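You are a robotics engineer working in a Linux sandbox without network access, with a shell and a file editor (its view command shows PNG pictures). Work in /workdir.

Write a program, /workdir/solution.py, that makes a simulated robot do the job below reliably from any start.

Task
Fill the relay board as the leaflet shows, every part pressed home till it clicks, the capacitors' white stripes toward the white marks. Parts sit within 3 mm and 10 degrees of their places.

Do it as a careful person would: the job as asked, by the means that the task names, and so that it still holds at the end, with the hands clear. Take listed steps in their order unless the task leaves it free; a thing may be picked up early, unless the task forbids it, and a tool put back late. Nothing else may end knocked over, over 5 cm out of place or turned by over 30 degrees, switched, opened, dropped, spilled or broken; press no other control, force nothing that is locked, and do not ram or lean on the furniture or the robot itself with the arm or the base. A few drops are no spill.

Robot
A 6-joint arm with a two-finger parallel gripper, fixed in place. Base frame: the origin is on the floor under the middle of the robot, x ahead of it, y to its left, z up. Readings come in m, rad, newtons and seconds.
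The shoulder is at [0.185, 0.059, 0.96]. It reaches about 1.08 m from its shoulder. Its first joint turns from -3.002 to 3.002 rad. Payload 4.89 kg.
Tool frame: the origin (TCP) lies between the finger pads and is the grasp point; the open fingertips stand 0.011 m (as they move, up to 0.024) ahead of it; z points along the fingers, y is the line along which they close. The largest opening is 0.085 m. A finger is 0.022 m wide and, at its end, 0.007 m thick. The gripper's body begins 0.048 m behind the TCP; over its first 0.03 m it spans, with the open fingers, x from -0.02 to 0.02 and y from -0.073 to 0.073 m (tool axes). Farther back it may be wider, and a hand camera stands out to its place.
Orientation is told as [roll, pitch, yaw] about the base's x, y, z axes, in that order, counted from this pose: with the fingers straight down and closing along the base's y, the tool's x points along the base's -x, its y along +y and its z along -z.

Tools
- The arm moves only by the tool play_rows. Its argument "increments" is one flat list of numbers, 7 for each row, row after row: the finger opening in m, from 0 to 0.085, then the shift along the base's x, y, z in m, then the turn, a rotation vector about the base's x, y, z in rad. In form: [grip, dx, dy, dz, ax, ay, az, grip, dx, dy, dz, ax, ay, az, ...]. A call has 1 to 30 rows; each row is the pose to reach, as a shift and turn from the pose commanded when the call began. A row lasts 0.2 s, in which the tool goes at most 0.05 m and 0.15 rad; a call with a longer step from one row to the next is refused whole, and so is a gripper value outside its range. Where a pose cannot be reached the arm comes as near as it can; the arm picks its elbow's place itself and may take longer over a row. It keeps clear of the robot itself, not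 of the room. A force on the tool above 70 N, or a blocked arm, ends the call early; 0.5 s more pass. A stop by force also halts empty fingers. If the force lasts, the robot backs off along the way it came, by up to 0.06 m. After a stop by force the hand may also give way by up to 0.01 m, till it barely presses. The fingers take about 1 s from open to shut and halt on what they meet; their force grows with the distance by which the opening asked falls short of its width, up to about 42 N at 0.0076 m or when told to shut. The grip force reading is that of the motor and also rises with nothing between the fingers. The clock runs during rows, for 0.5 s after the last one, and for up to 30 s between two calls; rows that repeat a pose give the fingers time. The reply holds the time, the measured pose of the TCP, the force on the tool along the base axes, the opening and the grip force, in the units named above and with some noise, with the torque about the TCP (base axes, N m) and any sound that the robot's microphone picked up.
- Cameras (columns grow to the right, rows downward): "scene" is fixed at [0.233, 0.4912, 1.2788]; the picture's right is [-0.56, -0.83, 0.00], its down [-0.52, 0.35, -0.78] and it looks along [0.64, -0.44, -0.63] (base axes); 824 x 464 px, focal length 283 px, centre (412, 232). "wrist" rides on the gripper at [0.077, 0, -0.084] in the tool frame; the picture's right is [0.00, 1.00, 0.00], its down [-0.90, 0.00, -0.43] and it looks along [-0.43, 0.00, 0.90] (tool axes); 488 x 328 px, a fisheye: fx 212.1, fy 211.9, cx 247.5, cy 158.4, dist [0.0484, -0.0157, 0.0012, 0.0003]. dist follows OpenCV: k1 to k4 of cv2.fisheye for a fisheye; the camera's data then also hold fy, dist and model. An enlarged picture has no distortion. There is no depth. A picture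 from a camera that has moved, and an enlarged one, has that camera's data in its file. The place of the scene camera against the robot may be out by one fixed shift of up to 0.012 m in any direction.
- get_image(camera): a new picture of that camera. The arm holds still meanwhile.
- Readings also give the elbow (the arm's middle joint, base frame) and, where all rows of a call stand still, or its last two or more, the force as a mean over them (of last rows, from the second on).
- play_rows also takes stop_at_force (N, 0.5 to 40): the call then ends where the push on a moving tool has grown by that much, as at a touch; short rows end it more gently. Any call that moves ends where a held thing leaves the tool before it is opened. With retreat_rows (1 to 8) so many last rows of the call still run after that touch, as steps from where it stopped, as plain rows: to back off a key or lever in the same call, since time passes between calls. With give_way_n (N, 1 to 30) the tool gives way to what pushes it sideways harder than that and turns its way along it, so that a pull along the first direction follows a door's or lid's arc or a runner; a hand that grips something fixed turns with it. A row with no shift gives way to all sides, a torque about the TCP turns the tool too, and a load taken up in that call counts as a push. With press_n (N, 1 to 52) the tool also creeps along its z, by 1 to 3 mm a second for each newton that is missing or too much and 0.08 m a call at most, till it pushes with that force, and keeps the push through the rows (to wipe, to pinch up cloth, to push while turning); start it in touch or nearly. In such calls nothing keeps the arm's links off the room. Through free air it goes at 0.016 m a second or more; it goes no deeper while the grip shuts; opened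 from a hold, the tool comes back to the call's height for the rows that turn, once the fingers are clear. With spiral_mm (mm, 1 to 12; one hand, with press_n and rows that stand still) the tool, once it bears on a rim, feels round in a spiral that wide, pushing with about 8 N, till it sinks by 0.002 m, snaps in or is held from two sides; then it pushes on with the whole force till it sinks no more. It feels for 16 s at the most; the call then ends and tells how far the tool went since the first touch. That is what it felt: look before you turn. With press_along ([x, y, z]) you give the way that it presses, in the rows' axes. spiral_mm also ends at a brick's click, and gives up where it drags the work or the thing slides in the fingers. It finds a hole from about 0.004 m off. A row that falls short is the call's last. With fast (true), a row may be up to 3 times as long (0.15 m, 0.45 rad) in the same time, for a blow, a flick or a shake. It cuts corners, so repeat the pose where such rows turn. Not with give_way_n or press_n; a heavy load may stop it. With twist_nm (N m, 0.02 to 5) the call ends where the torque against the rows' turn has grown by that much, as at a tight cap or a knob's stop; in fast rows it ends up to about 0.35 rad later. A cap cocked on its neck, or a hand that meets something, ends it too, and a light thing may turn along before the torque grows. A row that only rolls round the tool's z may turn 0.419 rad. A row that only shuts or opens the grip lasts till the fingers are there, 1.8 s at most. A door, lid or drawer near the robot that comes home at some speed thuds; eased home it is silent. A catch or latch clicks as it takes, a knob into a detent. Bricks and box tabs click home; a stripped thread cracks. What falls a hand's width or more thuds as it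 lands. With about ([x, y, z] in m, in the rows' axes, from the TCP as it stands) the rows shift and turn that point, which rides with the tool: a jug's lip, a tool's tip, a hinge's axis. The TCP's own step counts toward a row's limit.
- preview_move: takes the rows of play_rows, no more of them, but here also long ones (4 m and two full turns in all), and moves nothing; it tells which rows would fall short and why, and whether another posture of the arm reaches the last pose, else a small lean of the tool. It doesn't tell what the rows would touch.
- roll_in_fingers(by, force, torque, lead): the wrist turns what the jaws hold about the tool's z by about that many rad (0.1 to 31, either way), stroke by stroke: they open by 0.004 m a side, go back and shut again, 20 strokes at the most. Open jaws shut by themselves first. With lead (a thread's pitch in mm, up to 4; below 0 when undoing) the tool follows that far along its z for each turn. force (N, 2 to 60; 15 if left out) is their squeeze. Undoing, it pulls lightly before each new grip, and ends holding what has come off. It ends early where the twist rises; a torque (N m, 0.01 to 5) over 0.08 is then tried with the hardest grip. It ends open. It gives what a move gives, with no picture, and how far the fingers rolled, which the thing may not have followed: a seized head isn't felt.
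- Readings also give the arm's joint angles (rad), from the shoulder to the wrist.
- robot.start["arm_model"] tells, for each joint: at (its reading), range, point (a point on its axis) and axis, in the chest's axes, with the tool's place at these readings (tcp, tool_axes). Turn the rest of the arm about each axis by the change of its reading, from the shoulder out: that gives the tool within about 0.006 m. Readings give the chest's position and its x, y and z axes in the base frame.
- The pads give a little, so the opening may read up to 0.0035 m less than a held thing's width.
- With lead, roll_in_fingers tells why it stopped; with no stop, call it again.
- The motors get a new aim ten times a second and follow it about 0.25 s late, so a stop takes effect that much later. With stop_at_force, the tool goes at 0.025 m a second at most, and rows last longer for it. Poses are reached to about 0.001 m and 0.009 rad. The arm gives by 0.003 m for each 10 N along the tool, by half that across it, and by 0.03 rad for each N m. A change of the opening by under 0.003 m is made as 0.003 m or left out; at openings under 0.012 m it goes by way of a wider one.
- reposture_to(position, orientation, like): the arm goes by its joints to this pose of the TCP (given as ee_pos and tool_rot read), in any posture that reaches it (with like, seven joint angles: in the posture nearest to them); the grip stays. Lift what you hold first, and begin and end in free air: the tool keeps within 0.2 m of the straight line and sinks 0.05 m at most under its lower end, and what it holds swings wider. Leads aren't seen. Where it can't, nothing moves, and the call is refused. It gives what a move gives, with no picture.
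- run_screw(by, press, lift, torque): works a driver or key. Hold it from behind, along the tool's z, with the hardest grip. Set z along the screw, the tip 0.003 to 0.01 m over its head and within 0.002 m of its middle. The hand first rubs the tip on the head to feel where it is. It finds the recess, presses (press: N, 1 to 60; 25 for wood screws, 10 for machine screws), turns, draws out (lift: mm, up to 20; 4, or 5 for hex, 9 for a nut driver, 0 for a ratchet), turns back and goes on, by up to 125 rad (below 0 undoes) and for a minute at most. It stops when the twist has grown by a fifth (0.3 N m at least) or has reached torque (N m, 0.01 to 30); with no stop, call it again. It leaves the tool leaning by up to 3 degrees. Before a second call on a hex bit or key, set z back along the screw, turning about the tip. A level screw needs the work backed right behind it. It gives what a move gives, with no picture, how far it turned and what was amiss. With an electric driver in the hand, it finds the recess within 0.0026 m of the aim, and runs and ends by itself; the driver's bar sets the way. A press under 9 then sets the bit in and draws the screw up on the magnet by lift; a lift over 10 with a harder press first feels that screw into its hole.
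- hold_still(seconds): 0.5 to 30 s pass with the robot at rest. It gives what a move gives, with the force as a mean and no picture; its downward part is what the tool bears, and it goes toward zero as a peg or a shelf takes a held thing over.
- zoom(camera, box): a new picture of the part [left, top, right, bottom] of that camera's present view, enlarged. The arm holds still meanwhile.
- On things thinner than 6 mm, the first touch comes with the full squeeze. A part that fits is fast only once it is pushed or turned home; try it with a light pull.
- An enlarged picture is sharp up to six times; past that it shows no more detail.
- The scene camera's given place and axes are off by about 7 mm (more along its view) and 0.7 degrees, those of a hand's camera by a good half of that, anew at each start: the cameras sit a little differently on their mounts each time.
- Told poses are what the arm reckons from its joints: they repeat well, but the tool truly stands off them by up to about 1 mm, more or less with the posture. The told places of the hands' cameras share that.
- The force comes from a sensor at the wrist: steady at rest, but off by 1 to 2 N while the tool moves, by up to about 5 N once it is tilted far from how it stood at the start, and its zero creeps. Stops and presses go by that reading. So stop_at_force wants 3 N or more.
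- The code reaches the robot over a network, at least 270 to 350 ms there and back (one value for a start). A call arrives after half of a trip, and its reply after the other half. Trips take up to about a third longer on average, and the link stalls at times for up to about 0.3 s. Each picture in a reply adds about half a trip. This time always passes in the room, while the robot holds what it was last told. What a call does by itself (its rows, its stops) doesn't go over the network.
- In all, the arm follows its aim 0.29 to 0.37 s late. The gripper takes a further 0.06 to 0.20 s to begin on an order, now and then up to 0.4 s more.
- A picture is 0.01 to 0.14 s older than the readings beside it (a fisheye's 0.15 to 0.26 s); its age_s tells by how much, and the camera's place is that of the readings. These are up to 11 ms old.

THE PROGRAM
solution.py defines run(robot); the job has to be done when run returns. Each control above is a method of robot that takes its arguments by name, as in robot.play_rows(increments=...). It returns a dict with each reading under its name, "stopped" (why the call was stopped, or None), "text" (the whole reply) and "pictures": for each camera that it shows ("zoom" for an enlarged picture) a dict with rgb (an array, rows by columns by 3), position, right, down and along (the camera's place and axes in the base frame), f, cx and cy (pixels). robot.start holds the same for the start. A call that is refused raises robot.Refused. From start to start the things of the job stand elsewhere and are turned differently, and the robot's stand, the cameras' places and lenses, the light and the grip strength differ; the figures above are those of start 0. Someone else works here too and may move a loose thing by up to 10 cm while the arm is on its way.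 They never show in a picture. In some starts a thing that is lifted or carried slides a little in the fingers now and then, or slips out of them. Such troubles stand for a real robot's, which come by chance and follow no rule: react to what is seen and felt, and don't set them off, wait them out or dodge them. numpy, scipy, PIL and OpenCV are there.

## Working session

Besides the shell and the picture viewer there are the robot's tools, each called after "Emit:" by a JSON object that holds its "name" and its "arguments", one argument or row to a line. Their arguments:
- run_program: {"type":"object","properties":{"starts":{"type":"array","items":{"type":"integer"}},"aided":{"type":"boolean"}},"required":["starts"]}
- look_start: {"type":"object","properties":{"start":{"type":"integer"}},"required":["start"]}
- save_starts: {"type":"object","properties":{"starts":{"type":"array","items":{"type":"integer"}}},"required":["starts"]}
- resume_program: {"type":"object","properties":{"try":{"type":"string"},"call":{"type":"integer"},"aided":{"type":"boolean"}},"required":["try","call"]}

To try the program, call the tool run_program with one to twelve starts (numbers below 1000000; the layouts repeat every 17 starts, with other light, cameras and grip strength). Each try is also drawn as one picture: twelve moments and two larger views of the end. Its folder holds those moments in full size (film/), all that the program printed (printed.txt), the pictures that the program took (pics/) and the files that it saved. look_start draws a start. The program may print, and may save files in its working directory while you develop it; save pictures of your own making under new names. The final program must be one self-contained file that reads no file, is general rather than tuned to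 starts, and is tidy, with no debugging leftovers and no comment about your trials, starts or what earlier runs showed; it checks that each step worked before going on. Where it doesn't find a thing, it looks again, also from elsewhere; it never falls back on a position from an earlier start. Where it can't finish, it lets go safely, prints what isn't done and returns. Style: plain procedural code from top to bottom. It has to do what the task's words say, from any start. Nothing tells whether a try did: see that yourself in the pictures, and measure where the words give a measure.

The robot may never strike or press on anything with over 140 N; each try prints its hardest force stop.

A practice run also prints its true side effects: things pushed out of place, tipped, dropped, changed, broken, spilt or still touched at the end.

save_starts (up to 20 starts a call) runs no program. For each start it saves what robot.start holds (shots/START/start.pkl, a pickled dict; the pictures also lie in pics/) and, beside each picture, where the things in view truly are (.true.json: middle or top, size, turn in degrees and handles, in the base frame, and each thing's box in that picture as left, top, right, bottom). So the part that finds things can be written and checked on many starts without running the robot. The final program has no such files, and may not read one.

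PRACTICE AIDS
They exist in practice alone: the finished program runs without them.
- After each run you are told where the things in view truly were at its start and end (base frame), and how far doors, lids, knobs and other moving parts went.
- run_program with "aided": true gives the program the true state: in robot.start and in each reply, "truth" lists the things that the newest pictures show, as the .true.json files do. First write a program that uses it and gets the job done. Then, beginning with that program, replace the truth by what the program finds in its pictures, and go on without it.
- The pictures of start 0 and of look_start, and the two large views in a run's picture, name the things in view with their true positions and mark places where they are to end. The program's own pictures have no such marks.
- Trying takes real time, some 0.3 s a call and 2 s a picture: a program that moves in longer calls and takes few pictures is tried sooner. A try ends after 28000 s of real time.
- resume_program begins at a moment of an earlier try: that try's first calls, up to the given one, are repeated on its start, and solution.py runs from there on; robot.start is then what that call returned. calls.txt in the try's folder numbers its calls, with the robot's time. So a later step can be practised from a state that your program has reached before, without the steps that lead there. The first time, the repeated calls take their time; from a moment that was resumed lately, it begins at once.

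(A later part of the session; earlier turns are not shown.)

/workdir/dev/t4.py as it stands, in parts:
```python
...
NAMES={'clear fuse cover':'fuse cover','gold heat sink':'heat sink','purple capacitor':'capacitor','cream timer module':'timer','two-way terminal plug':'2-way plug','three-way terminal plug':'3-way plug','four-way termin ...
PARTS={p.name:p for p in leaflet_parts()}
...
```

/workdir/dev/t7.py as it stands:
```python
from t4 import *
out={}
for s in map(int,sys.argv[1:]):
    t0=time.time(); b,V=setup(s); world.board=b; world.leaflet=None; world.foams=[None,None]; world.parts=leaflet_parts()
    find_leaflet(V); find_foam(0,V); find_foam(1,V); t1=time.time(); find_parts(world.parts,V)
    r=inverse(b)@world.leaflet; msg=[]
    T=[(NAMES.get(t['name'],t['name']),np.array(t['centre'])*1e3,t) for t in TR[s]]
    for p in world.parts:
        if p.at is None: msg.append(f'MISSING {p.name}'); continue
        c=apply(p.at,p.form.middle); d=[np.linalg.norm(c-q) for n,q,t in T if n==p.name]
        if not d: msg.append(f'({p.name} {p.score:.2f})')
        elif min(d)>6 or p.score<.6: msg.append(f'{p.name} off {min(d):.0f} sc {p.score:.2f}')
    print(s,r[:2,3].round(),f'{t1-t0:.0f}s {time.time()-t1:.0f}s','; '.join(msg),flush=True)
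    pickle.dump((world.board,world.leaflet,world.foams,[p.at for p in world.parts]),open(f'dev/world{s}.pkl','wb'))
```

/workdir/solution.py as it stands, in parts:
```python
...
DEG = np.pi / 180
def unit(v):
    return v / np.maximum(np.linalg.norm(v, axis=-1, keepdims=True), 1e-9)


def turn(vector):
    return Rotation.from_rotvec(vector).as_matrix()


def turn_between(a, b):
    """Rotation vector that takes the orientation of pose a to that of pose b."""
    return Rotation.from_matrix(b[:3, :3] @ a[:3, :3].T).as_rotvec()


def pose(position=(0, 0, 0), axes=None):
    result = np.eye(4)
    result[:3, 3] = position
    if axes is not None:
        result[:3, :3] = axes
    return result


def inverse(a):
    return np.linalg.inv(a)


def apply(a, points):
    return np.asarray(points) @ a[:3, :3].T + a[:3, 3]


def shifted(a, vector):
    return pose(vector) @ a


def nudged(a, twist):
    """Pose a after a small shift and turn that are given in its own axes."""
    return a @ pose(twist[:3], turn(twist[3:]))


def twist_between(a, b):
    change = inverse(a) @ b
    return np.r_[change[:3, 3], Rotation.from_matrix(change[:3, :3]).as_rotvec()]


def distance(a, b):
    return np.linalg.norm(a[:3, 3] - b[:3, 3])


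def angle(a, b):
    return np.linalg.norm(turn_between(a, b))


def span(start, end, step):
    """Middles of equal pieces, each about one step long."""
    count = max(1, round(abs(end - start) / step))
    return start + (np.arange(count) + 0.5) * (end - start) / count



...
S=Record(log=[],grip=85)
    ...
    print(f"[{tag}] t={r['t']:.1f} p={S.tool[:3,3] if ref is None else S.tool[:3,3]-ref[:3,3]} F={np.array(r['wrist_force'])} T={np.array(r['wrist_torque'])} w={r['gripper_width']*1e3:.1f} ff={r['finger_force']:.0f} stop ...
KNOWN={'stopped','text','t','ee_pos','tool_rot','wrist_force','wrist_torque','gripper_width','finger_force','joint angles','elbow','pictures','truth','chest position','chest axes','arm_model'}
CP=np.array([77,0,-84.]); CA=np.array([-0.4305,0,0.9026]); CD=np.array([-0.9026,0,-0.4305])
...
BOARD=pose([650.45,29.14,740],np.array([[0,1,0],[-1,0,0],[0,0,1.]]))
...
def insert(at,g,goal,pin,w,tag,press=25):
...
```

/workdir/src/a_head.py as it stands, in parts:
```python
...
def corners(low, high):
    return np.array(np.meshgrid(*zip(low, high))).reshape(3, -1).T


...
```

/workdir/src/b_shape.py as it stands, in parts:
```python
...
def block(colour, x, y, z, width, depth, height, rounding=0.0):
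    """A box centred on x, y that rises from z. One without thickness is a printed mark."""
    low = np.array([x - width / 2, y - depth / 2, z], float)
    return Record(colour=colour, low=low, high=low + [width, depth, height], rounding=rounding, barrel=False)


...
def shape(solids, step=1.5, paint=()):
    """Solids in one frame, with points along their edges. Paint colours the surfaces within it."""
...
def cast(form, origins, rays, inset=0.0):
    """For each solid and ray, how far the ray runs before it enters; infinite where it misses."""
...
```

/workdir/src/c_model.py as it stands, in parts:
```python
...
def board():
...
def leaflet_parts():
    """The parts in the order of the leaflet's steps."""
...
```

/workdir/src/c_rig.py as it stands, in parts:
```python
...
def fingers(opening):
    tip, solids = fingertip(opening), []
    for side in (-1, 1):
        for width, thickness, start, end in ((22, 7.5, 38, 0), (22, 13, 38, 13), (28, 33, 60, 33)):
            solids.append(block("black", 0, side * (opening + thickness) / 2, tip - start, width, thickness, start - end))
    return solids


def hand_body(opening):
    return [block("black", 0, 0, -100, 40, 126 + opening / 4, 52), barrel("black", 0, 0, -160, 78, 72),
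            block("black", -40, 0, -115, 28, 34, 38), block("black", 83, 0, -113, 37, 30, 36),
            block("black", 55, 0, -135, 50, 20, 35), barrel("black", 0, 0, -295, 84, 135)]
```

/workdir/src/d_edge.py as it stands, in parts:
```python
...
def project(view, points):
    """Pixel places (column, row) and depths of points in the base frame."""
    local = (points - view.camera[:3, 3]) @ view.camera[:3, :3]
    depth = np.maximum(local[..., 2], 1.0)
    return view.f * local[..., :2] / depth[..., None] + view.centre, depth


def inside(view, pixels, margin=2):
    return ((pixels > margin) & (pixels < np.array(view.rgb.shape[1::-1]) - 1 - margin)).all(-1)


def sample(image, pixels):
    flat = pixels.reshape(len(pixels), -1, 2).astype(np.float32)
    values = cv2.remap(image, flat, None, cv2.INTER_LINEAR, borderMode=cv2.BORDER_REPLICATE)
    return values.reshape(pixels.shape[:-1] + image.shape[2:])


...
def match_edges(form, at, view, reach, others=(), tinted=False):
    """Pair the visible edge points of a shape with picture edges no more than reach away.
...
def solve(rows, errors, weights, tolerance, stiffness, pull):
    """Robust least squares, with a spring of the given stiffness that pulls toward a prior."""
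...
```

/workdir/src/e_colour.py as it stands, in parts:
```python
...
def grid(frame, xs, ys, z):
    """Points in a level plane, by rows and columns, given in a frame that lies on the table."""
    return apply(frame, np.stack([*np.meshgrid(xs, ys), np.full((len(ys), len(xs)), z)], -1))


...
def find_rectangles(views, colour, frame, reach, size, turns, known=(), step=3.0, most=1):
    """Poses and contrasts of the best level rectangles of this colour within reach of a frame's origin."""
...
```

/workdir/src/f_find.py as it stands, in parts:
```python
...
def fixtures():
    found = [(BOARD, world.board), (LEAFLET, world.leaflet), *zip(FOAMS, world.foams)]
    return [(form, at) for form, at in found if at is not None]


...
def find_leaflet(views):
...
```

View /workdir/v/a.png

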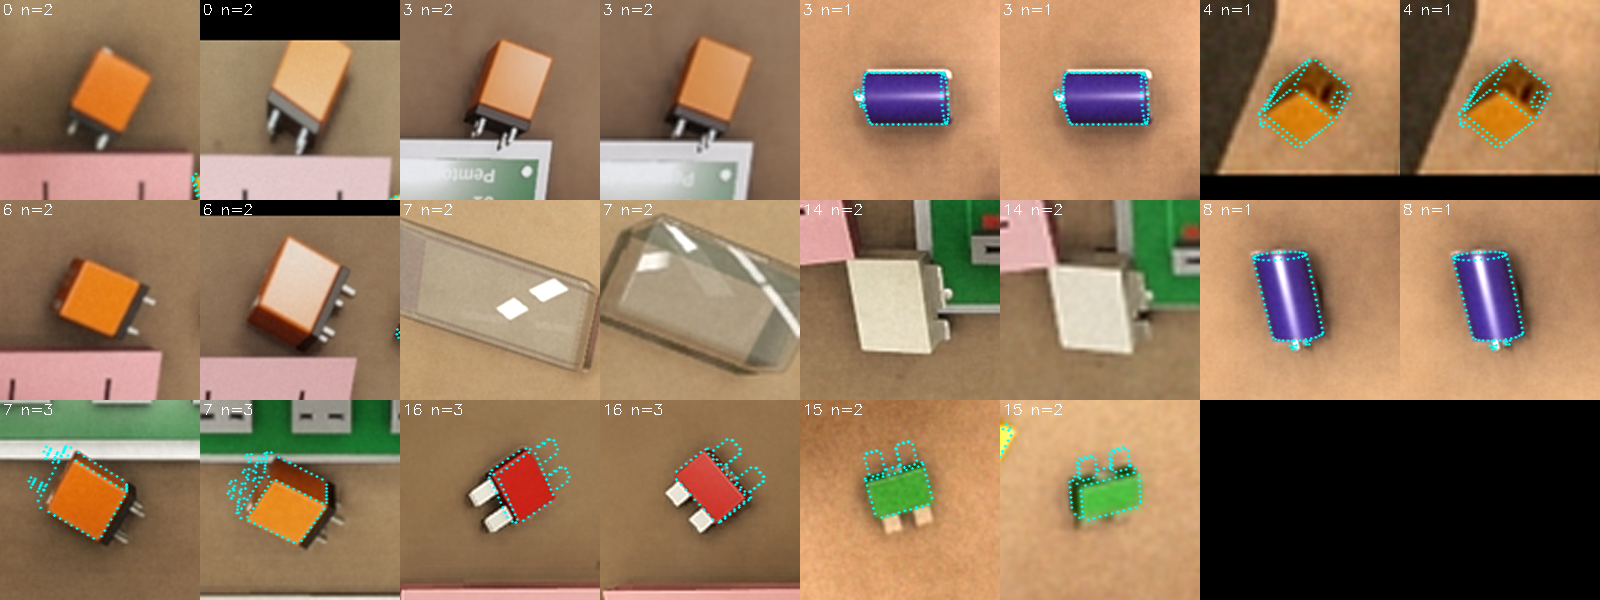

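```bash
cd /workdir
cat > src/g_arm.py <<'E'
# ---------------------------------------------------------------- moving the arm

DOWN = np.diag([-1.0, 1, -1])
JOINT_LOW, JOINT_HIGH = np.array([-2.9, -1.5, 0.22, -1.0, 0.45, -2.95]), np.array([2.9, 1.8, 2.75, 4.6, 2.7, 2.95])
arm = Record(robot=None, shoulder=None, aim=None, tool=None, opening=85.0, width=85.0, force=None, clicks=0, held=None)


class Trouble(Exception):
    """A step didn't work."""


def take(reply):
    axes = Rotation.from_euler("xyz", reply["tool_rot"]).as_matrix() @ DOWN
    arm.tool, arm.width = pose(1000 * np.array(reply["ee_pos"]), axes), 1000 * reply["gripper_width"]
    arm.force = np.array(reply.get("mean force", reply["wrist_force"]))
    arm.clicks += any(sound in str(reply.get("heard")) for sound in ("snap", "click"))


def posture(tools):
    """For tool poses: base turn, wrist pitch, wrist roll and tool spin, and the wrist's place in the arm's plane."""
    wrist = tools[..., :3, 3] - 242 * tools[..., :3, 2] - arm.shoulder
    out = np.sqrt(np.maximum(wrist[..., 0] ** 2 + wrist[..., 1] ** 2 - 134 ** 2, 1))
    base = np.arctan2(wrist[..., 1], wrist[..., 0]) - np.arctan2(134, out)
    m = turn(-base[..., None] * Z) @ tools[..., :3, :3] @ DOWN
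    pitch = np.arctan2(m[..., 0, 2], m[..., 2, 2])
    angles = np.stack([base, pitch, -np.arcsin(m[..., 1, 2].clip(-1, 1)), np.arctan2(m[..., 1, 0], m[..., 1, 1])], -1)
    return angles, out - 100 * np.cos(pitch), wrist[..., 2] + 100 * np.sin(pitch)


def arm_links(tools):
    """Whether the arm reaches these tool poses, and points along its wrist and forearm."""
    angles, out, up = posture(tools)
    base, pitch, roll, spin = angles.T
    elbow = np.arccos(np.clip((out ** 2 + up ** 2 - 425 ** 2 - 392 ** 2) / (2 * 425 * 392), -1, 1))
    lift = np.arctan2(out, up) - np.arctan2(392 * np.sin(elbow), 425 + 392 * np.cos(elbow))
    joints = np.c_[base, lift, elbow, lift + elbow - pitch, np.pi / 2 - roll, -spin]
    links = [np.c_[out - back * np.sin(lift + elbow), np.full(len(out), side), up - back * np.cos(lift + elbow)]
             for back, side in ((0, 140), (0, 65), (0, 0), (90, 0), (180, 0))]
    points = np.einsum("nij,knj->nki", turn(base[:, None] * Z), links) + arm.shoulder
    return ((joints > JOINT_LOW) & (joints < JOINT_HIGH)).all(1), points


def eased(count):
    """Shares of a way for rows that start and stop gently, and are never longer than 1 / count."""
    if count <= 1:
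        return np.ones(1)
    rows = int(np.ceil(count)) + 3
    speeds = np.minimum(np.minimum(np.arange(rows) + 1, rows - np.arange(rows)) / 3, 1)
    return np.cumsum(speeds) / speeds.sum()


def line(a, b, step=45):
    shift, spin = b[:3, 3] - a[:3, 3], turn_between(a, b)
    return [pose(a[:3, 3] + s * shift, turn(s * spin) @ a[:3, :3])
            for s in eased(max(distance(a, b) / step, angle(a, b) / 0.125))]


def swing(a, b):
    """A straight way between two poses on which the wrist's joints turn evenly."""
    start, end = posture(a)[0], posture(b)[0]

    def between(share):
        angles = start + share * (end - start)
        axes = turn(angles[0] * Z) @ Rotation.from_euler("YXZ", angles[1:]).as_matrix() @ DOWN
        return pose(a[:3, 3] + share * (b[:3, 3] - a[:3, 3]), axes)

    spin = max(angle(between(s), between(s + 0.1)) for s in np.arange(10) / 10) * 10
    return [between(s) for s in eased(max(distance(a, b) / 45, spin / 0.122))]


def play(poses, **options):
    """One call of rows. Gives why it stopped early, or None."""
    rows = [[arm.opening / 1000, *(p[:3, 3] - arm.aim[:3, 3]) / 1000, *turn_between(arm.aim, p)] for p in poses]
    reply = arm.robot.play_rows(increments=[float(value) for row in rows for value in row], **options)
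    take(reply)
    arm.aim = arm.tool if reply["stopped"] else poses[-1]
    return reply["stopped"]


def follow(path, rest=1):
    """Go through free air along these poses, and rest there for some rows."""
    path = path + path[-1:] * rest
    while path:
        count = next((i for i, p in enumerate(path[:30]) if angle(arm.aim, p) > 2.0), 30)
        stopped = play(path[:count])
        path = path[count:]
        if stopped:
            raise Trouble(f"the arm was {stopped}")
    if distance(arm.aim, arm.tool) > 4 or angle(arm.aim, arm.tool) > 0.04:
        arm.aim = arm.tool
        raise Trouble("the arm fell short")


def move(target, step=45, rest=1):
    follow(line(arm.aim, target, step), rest)


def feel(target, force=4, step=4):
    """Go slowly toward a pose until something is touched. Gives whether it was."""
    count = int(np.clip(np.ceil(distance(arm.aim, target) / step), 1, 29))
    start, spin = arm.aim, turn_between(arm.aim, target)
    path = [pose(start[:3, 3] + s * (target - start)[:3, 3], turn(s * spin) @ start[:3, :3])
            for s in np.arange(1, count + 1) / count]
    return bool(play(path + [target], stop_at_force=force))


def set_fingers(opening):
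    arm.opening = float(np.clip(opening, 0, 85))
    play([arm.aim] * 2)


E
cat > src/h_room.py <<'E'
# ---------------------------------------------------------------- keeping clear

CELL, CORNER, CELLS = 1.5, np.array([100.0, -1000.0]), (900, 1340)
BACK = shape([block("wall", 0, 540, 0, 1600, 120, 900), block("box", 490, 420, 0, 230, 130, 100)], 999)


def surface(solids, step):
    """Points spread over the surfaces of solids."""
    points = []
    for solid in solids:
        counts = np.ceil((solid.high - solid.low) / step).astype(int) + 1
        cube = np.stack(np.meshgrid(*(np.linspace(-1, 1, n) for n in counts)), -1).reshape(-1, 3)
        cube = cube[abs(cube).max(1) == 1]
        if solid.barrel:
            cube[:, :2] = unit(cube[:, :2]) * abs(cube[:, :2]).max(1, keepdims=True)
        points.append((solid.low + solid.high + cube * (solid.high - solid.low)) / 2)
    return np.vstack(points)


def height_map(present):
    """Heights of the table and of these things on it, each grown sideways for fingers, hand and arm."""
    heights = np.full(CELLS, world.board[2, 3], np.float32)
    for form, at in [(BACK, world.board), *present]:
        back = inverse(at)
        for solid in form.solids:
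            box = (apply(at, corners(solid.low, solid.high))[:, :2] - CORNER) / CELL
            (x0, y0), (x1, y1) = np.clip([box.min(0) - 1, box.max(0) + 2], 0, CELLS).astype(int)
            xy = np.mgrid[x0:x1, y0:y1].reshape(2, -1).T * CELL + CORNER
            grown = Record(lows=solid.low[None], highs=solid.high[None], barrels=[solid.barrel])
            drop = cast(grown, apply(back, np.c_[xy, np.full(len(xy), 2000)]), -back[:3, 2], -0.2)
            heights[x0:x1, y0:y1] = np.maximum(heights[x0:x1, y0:y1], 2000 - drop.reshape(x1 - x0, y1 - y0))
    return [cv2.dilate(heights, np.ones((n, n), np.uint8)) for n in (3, 11, 55)]


def above(heights, points):
    """For each set of points, how far the lowest one is above the map."""
    cells = np.clip((points[..., :2] - CORNER) / CELL + 0.5, 0, np.array(CELLS) - 1).astype(int)
    return (points[..., 2] - heights[cells[..., 0], cells[..., 1]]).min(-1)


def carried(tools, points):
    return points @ tools[:, :3, :3].transpose(0, 2, 1) + tools[:, None, :3, 3]


def room(tools, opening, heights, loose=False):
    """How far the hand could sink from each of these poses; far below zero where the arm doesn't reach."""
    tools = np.asarray(tools)
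    reached, links = arm_links(tools)
    result = np.where(reached, above(heights[2], links) - 55, -999)
    for points, level, margin in ((surface(hand_body(opening), 12), 1, 6), (surface(fingers(opening), 4), int(loose), 1.3)):
        todo = result > -200
        result[todo] = np.minimum(result[todo], above(heights[level], carried(tools[todo], points)) - margin)
    return result


def route(target, heights):
    """The lowest free way to a pose: up, across and down. None if there is none."""
    for rise in (0, 15, 30, 50, 75, 100, 140, 190, 250, 320):
        level = min(arm.aim[2, 3], target[2, 3]) + rise
        start, end = (shifted(p, Z * max(0, level - p[2, 3])) for p in (arm.aim, target))
        across = swing(start, end)
        check = np.array([start] + [p for a, b in zip([start] + across, across) for p in line(a, b, 20)[1::2] or [b]])
        free = room(check, max(arm.opening, arm.width), heights, loose=True)
        if arm.held:
            load = apply(arm.held.hold, surface(arm.held.form.solids, 6))
            free = np.minimum(free, above(heights[1], carried(check, load)))
        if free.min() > 10:
            return (line(arm.aim, start) if start[2, 3] > arm.aim[2, 3] else []) + across + (
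                line(end, target) if end[2, 3] > target[2, 3] else [])
    return None


def travel(target, heights, rest=1):
    """Go to a pose by a free way; if the direct one isn't, by way of a pose over the board's front."""
    path = route(target, heights)
    if path is None:
        follow(route(waiting_pose(), heights) or line(arm.aim, shifted(arm.aim, 60 * Z)))
        path = route(target, heights)
    if path is None:
        raise Trouble("there is no free way")
    follow(path, rest)


def waiting_pose():
    return pose(apply(world.board, [0, -130, 240]), DOWN)


E
cat > src/i_look.py <<'E'
# ---------------------------------------------------------------- looking

def camera_pose(picture):
    axes = np.array([picture["right"], picture["down"], picture["along"]]).T
    return pose(1000 * np.array(picture["position"]), Rotation.from_matrix(axes).as_matrix())


def new_view(picture, source):
    told, rgb = camera_pose(picture), np.asarray(picture["rgb"])[..., :3]
    view = Record(rgb=rgb, smooth=cv2.GaussianBlur(rgb.astype(np.float32), (0, 0), 0.8), told=told, camera=told,
                  f=picture["f"], centre=np.array([picture["cx"], picture["cy"]]) - 0.5, source=source, maps={}, hand=[])
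    if source == "wrist":
        view.camera, view.tool = told @ cameras.error, told @ inverse(cameras.mount)
        view.hand = [(shape(fingers(arm.width), 99), view.tool)]
    return view


def picture(point, radius):
    """An enlarged picture from the wrist camera of the space round a point."""
    lens = arm.robot.start["pictures"]["wrist"]
    local = apply(inverse(arm.tool @ cameras.mount @ cameras.error), point)
    off = np.arctan2(np.hypot(*local[:2]), local[2])
    bent = off * (1 + sum(k * off ** (2 * i + 2) for i, k in enumerate(lens["dist"])))
    half = int(np.clip(lens["f"] * np.arctan(radius / np.linalg.norm(local)), 40, 112))
    middle = unit(local[:2]) * bent * lens["f"] + [lens["cx"], lens["cy"]]
    column, row = np.clip(middle, half, np.array(lens["rgb"].shape[1::-1]) - half).astype(int).tolist()
    reply = arm.robot.zoom(camera="wrist", box=[column - half, row - half, column + half, row + half])
    return new_view(reply["pictures"]["zoom"], "wrist")


def slanted(heading, slant):
    """Direction that leans from the vertical toward a heading."""
    return np.array([np.cos(heading) * np.sin(slant), np.sin(heading) * np.sin(slant), np.cos(slant)])


def viewpoints(point, toward, far, inward=10 * DEG):
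    """Tool poses, at all spins, whose camera sees a point from this direction and distance."""
    sight = turn(-inward * Y) @ Z
    level = unit(np.cross(toward, X))
    frame = np.array([level, np.cross(-toward, level), -toward]).T
    axes = frame @ turn(span(0, 2 * np.pi, 20 * DEG)[:, None] * Z) @ np.array([np.cross(Y, sight), Y, sight])
    return np.array([pose(point + far * toward - a @ cameras.mount[:3, 3], a) for a in axes])


def effort(tools):
    """A measure of the time that the arm needs to get to these poses."""
    turning = np.linalg.norm(posture(tools)[0] - posture(arm.aim)[0], axis=-1)
    return np.maximum(turning / 0.6, np.linalg.norm(tools[..., :3, 3] - arm.aim[:3, 3], axis=-1) / 220)


def look(point, radius, choices, heights, spin=None):
    """Take a picture from the first of the choices (direction, distance) that the hand can get to."""
    for toward, far in choices:
        tools = viewpoints(point, toward, far)
        cost = effort(tools) if spin is None else abs(posture(tools)[0][:, 3] - spin)
        cost[room(tools, arm.opening, heights, loose=True) < 15] = np.inf
        if np.isfinite(cost.min()):
            travel(tools[cost.argmin()], heights, rest=3)
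            return picture(point, radius)
    return None


def calibrate(views):
    """Fit the board's pose and the wrist camera's true place on its mount to views of the board."""
    give = np.diag([0.03] * 3 + [30] * 3 + [0.3] * 3 + [3e4] * 3)
    for reach in (7, 5, 3, 2, 1.4, 1, 0.7):
        rows, errors, weights = [], [], []
        for view in views:
            view.camera = view.told @ cameras.error
            match = match_edges(BOARD, world.board, view, reach)
            if match:
                on_board, in_camera = match.normal @ world.board[:3, :3], match.normal @ view.camera[:3, :3]
                seen = apply(inverse(view.camera), match.world)
                rows.append(np.c_[on_board, np.cross(match.local, on_board), -in_camera, -np.cross(seen, in_camera)])
                errors.append(match.error)
                weights.append(match.weight)
        step = solve(np.vstack(rows), np.concatenate(errors), np.concatenate(weights), 0.5 * reach, give,
                     np.r_[np.zeros(6), twist_between(cameras.error, np.eye(4))])
        world.board, cameras.error = nudged(world.board, step[:6]), nudged(cameras.error, step[6:])


def balance(views):
    """Take the wrist camera's colour cast from the bare table round the board."""
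    ring = grid(world.board, np.arange(-400, 400, 8), np.array([-170, -150, -130, 130, 150]), 0)
    colours = np.vstack([sample(v.smooth, pixels)[inside(v, pixels)] for v in views for pixels in project(v, ring)[:1]])
    cameras.white["wrist"] = np.median(colours / (colours[:, 1:2] + 1), 0) / TABLE_TINT
    for view in views:
        view.maps = {}


def scan(heights, turned=0.0):
    """Overlapping pictures of the whole table, taken at a slant so that the lamps don't glare."""
    views, stops = [], [(x, -50) for x in (400, 200, 0, -200, -400)] + [(x, 210) for x in (-400, -220, 0, 220, 400)]
    for number, (x, y) in enumerate(stops):
        heading = np.pi + turned + (35 * DEG if number % 2 else -35 * DEG)
        choices = [(slanted(heading + change * DEG, slant * DEG), far) for far in (430, 500)
                   for slant in (24, 34, 12) for change in (0, 40, -40)]
        views.append(look(apply(world.board, [x, y, 0]), 250, choices, heights))
    return [view for view in views if view]


E
cat > dev/e5.py <<'E'

import pickle,time
np.set_printoptions(precision=2,suppress=True,linewidth=170)
def slim(v): return dict(rgb=v.rgb,told=v.told,f=v.f,centre=v.centre,source=v.source,tool=getattr(v,'tool',None),hand=v.hand)
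def run(robot):
    t0=time.time()
    arm.robot=robot; take(robot.start); arm.aim=arm.tool; arm.shoulder=1000*np.array(robot.start['chest position'])+60*X
    cameras.mount=inverse(arm.tool)@camera_pose(robot.start['pictures']['wrist'])
    world.parts=leaflet_parts()
    scene=new_view(robot.start['pictures']['scene'],'scene')
    world.board,c=find_rectangles([scene],'board',pose([700,0,740],turn(-Z*np.pi/2)),(350,250),(289,199,16.6),np.arange(-90,90,6)*DEG,step=6)[0]
    high=height_map([(shape([block('air',0,150,0,1400,700,270)],999),world.board)])
    V=scan(high); print('scan',len(V),time.time()-t0, twist_between(arm.aim,arm.tool),twist_between(arm.aim,V[-1].tool))
    world.board=find_rectangles(V,'board',world.board,(45,45),(289,199,16.6),np.arange(-6,7,1.5)*DEG)[0][0]
    calibrate(V); balance(V); print(world.board[:3,3],twist_between(np.eye(4),cameras.error)*[1,1,1,1e3,1e3,1e3])
    find_leaflet(V)
    H=height_map(fixtures()+[(shape([block('air',0,150,0,1400,700,60)],999),world.board)]); C=[]
    for (x,y),heading,slant,spin in (((60,0),270,32,1.9),((-50,20),90,32,0.8),((-60,0),150,32,-1.9),((50,0),210,32,-1.0),((0,0),0,18,0),((-70,0),270,30,-0.3)):
        v=look(apply(world.board,[x,y,25]),110,[(slanted(heading*DEG,slant*DEG),230),(slanted(heading*DEG,10*DEG),260)],H,spin)
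        if v: C.append(v); print(twist_between(arm.aim,arm.tool)*[1,1,1,1e3,1e3,1e3],twist_between(arm.aim,v.tool)*[1,1,1,1e3,1e3,1e3])
    calibrate(C); print(len(C),world.board[:3,3],twist_between(np.eye(4),cameras.error)*[1,1,1,1e3,1e3,1e3])
    print(time.time()-t0)
    pickle.dump(dict(V=[slim(v) for v in V],C=[slim(v) for v in C],board=world.board,error=cameras.error,white=cameras.white,mount=cameras.mount,leaflet=world.leaflet),open('log.pkl','wb'))
E
cat src/*.py dev/e5.py > solution.py
cat > dev/fake.py <<'E'
# dry run of the motion code with a fake robot (pictures are blank)
import sys,pickle,numpy as np; sys.path.insert(0,'/workdir')
from scipy.spatial.transform import Rotation as Rt
import solution as S
st=pickle.load(open('/workdir/shots/0/start.pkl','rb')); print({k:(v if k!='rgb' else v.shape) for k,v in st['pictures']['wrist'].items()})
class R:
    start=st; p=np.array(st['ee_pos']); M=np.eye(3); n=0
    def play_rows(s,increments,**k):
        a=np.array(increments).reshape(-1,7); d=np.diff(np.vstack([np.zeros(7),a]),axis=0); s.n+=len(a)
        assert len(a)<=30 and np.linalg.norm(d[:,1:4],axis=1).max()<=.05 and np.linalg.norm(d[:,4:],axis=1).max()<=.15,(len(a),np.linalg.norm(d[:,4:],axis=1).max())
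        s.p=s.p+a[-1,1:4]; s.M=Rt.from_rotvec(a[-1,4:]).as_matrix()@s.M
        return dict(stopped=None,ee_pos=s.p,tool_rot=Rt.from_matrix(s.M).as_euler('xyz'),gripper_width=a[-1,0],wrist_force=[0,0,0])
    def zoom(s,camera,box):
        c=S.arm.tool@S.cameras.mount; print(s.n,box,S.arm.tool[:3,3].round(),S.posture(S.arm.tool)[0].round(2))
        return dict(pictures=dict(zoom=dict(rgb=np.zeros((488,488,3),np.uint8),position=c[:3,3]/1e3,right=c[:3,0],down=c[:3,1],along=c[:3,2],f=400,cx=244,cy=360)))
S.calibrate=S.balance=lambda v:0
S.find_leaflet=lambda v:setattr(S.world,'leaflet',S.world.board@S.pose([0,188,0],S.turn(-S.X*.52)))
fr=S.find_rectangles; S.find_rectangles=lambda v,*a,**k: fr(v,*a,**k) if len(v)==1 else [(S.world.board,1)]
import os; os.chdir('/tmp'); S.run(R())
E
python dev/fake.py
```

```text
{'position': array([ 0.31, -0.37,  1.09]), 'right': array([-0.,  1., -0.]), 'down': array([0.9 , 0.  , 0.43]), 'along': array([ 0.43, -0.  , -0.9 ]), 'f': 212.1, 'cx': 247.5, 'cy': 158.4, 'fy': 211.9, 'dist': array([ 0.05, -0.02,  0.  ,  0.  ]), 'model': 'fisheye', 'age_s': 0.202, 'rgb': (328, 488, 3)}
12 [136, 0, 358, 222] [ 530. -248. 1057.] [-0.68 -0.33 -0.12  1.07]
23 [136, 0, 358, 222] [ 530. -213. 1068.] [-0.81  0.02  0.26  1.13]
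38 [136, 0, 358, 222] [ 530.  152. 1057.] [ 0.2  -0.12 -0.34  0.18]
49 [136, 0, 358, 222] [ 530.  187. 1068.] [ 0.02 -0.18  0.18  0.28]
64 [136, 0, 358, 222] [ 530.  552. 1057.] [ 0.79  0.1  -0.34 -0.45]
78 [136, 0, 358, 222] [ 794.  367. 1064.] [ 0.24 -0.22  0.2  -0.28]
89 [136, 0, 358, 222] [ 794.  352. 1063.] [ 0.37 -0.07 -0.29 -0.34]
104 [136, 0, 358, 222] [ 794.  -33. 1064.] [-0.33 -0.08  0.29  0.29]
115 [136, 0, 358, 222] [ 794.  -88. 1063.] [-0.24 -0.22 -0.2   0.28]
129 [136, 0, 358, 222] [ 790. -413. 1068.] [-0.75 -0.    0.26  1.07]
scan 10 2.810060739517212 [ 0.  0.  0. -0. -0. -0.] [ 0.  0.  0. -0. -0.  0.]
[637.7  48.3 740. ] [0. 0. 0. 0. 0. 0.]
145 [153, 6, 341, 194] [647. -31. 909.] [-0.43  0.2   0.34  1.86]
[ 0.  0.  0. -0.  0.  0.] [ 0.  0.  0. -0.  0.  0.]
162 [153, 6, 341, 194] [667. 220. 846.] [ 0.37  0.35 -0.66  0.9 ]
[ 0.  0.  0.  0.  0. -0.] [ 0.  0.  0.  0.  0. -0.]
199 [153, 6, 341, 194] [550.  89. 881.] [-0.05 -0.57 -0.08 -1.89]
[ 0.  0.  0. -0. -0.  0.] [ 0.  0.  0. -0. -0.  0.]
211 [153, 6, 341, 194] [568. -93. 856.] [-0.77 -0.07  0.69 -1.04]
[-0. -0.  0. -0.  0. -0.] [-0. -0.  0. -0.  0. -0.]
235 [153, 6, 341, 194] [736.  49. 873.] [-0.11  0.49 -0.05  0.1 ]
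[-0.  0.  0. -0.  0. -0.] [-0.  0.  0. -0.  0.  0.]
249 [153, 6, 341, 194] [685.  19. 861.] [-0.39  0.41  0.52 -0.16]
[ 0.  0.  0. -0. -0. -0.] [ 0.  0.  0. -0. -0. -0.]
6 [637.7  48.3 740. ] [0. 0. 0. 0. 0. 0.]
3.372781276702881
```

```bash
cd /workdir && ls && wc -l src/*.py dev/*.py
```

```text
dev
pics
runs
shots
solution.py
src
start0
v
   84 src/a_head.py
  116 src/b_shape.py
  110 src/c_model.py
   21 src/c_rig.py
   97 src/d_edge.py
   95 src/e_colour.py
  155 src/f_find.py
  111 src/g_arm.py
   87 src/h_room.py
  101 src/i_look.py
   46 dev/ba0.py
   58 dev/base0.py
   75 dev/base1.py
   20 dev/e1.py
   29 dev/e2.py
   20 dev/e3.py
   40 dev/e4.py
   23 dev/e5.py
   19 dev/fake.py
   59 dev/lib.py
   24 dev/m_board.py
    8 dev/m_foam.py
   22 dev/m_grip.py
   50 dev/m_parts.py
    8 dev/mont.py
   23 dev/mosaic.py
   11 dev/ortho.py
    7 dev/t1.py
   25 dev/t2.py
   36 dev/t3.py
   16 dev/t4.py
   11 dev/t5.py
   16 dev/t6.py
   14 dev/t7.py
   11 dev/t8.py
 1648 total
```

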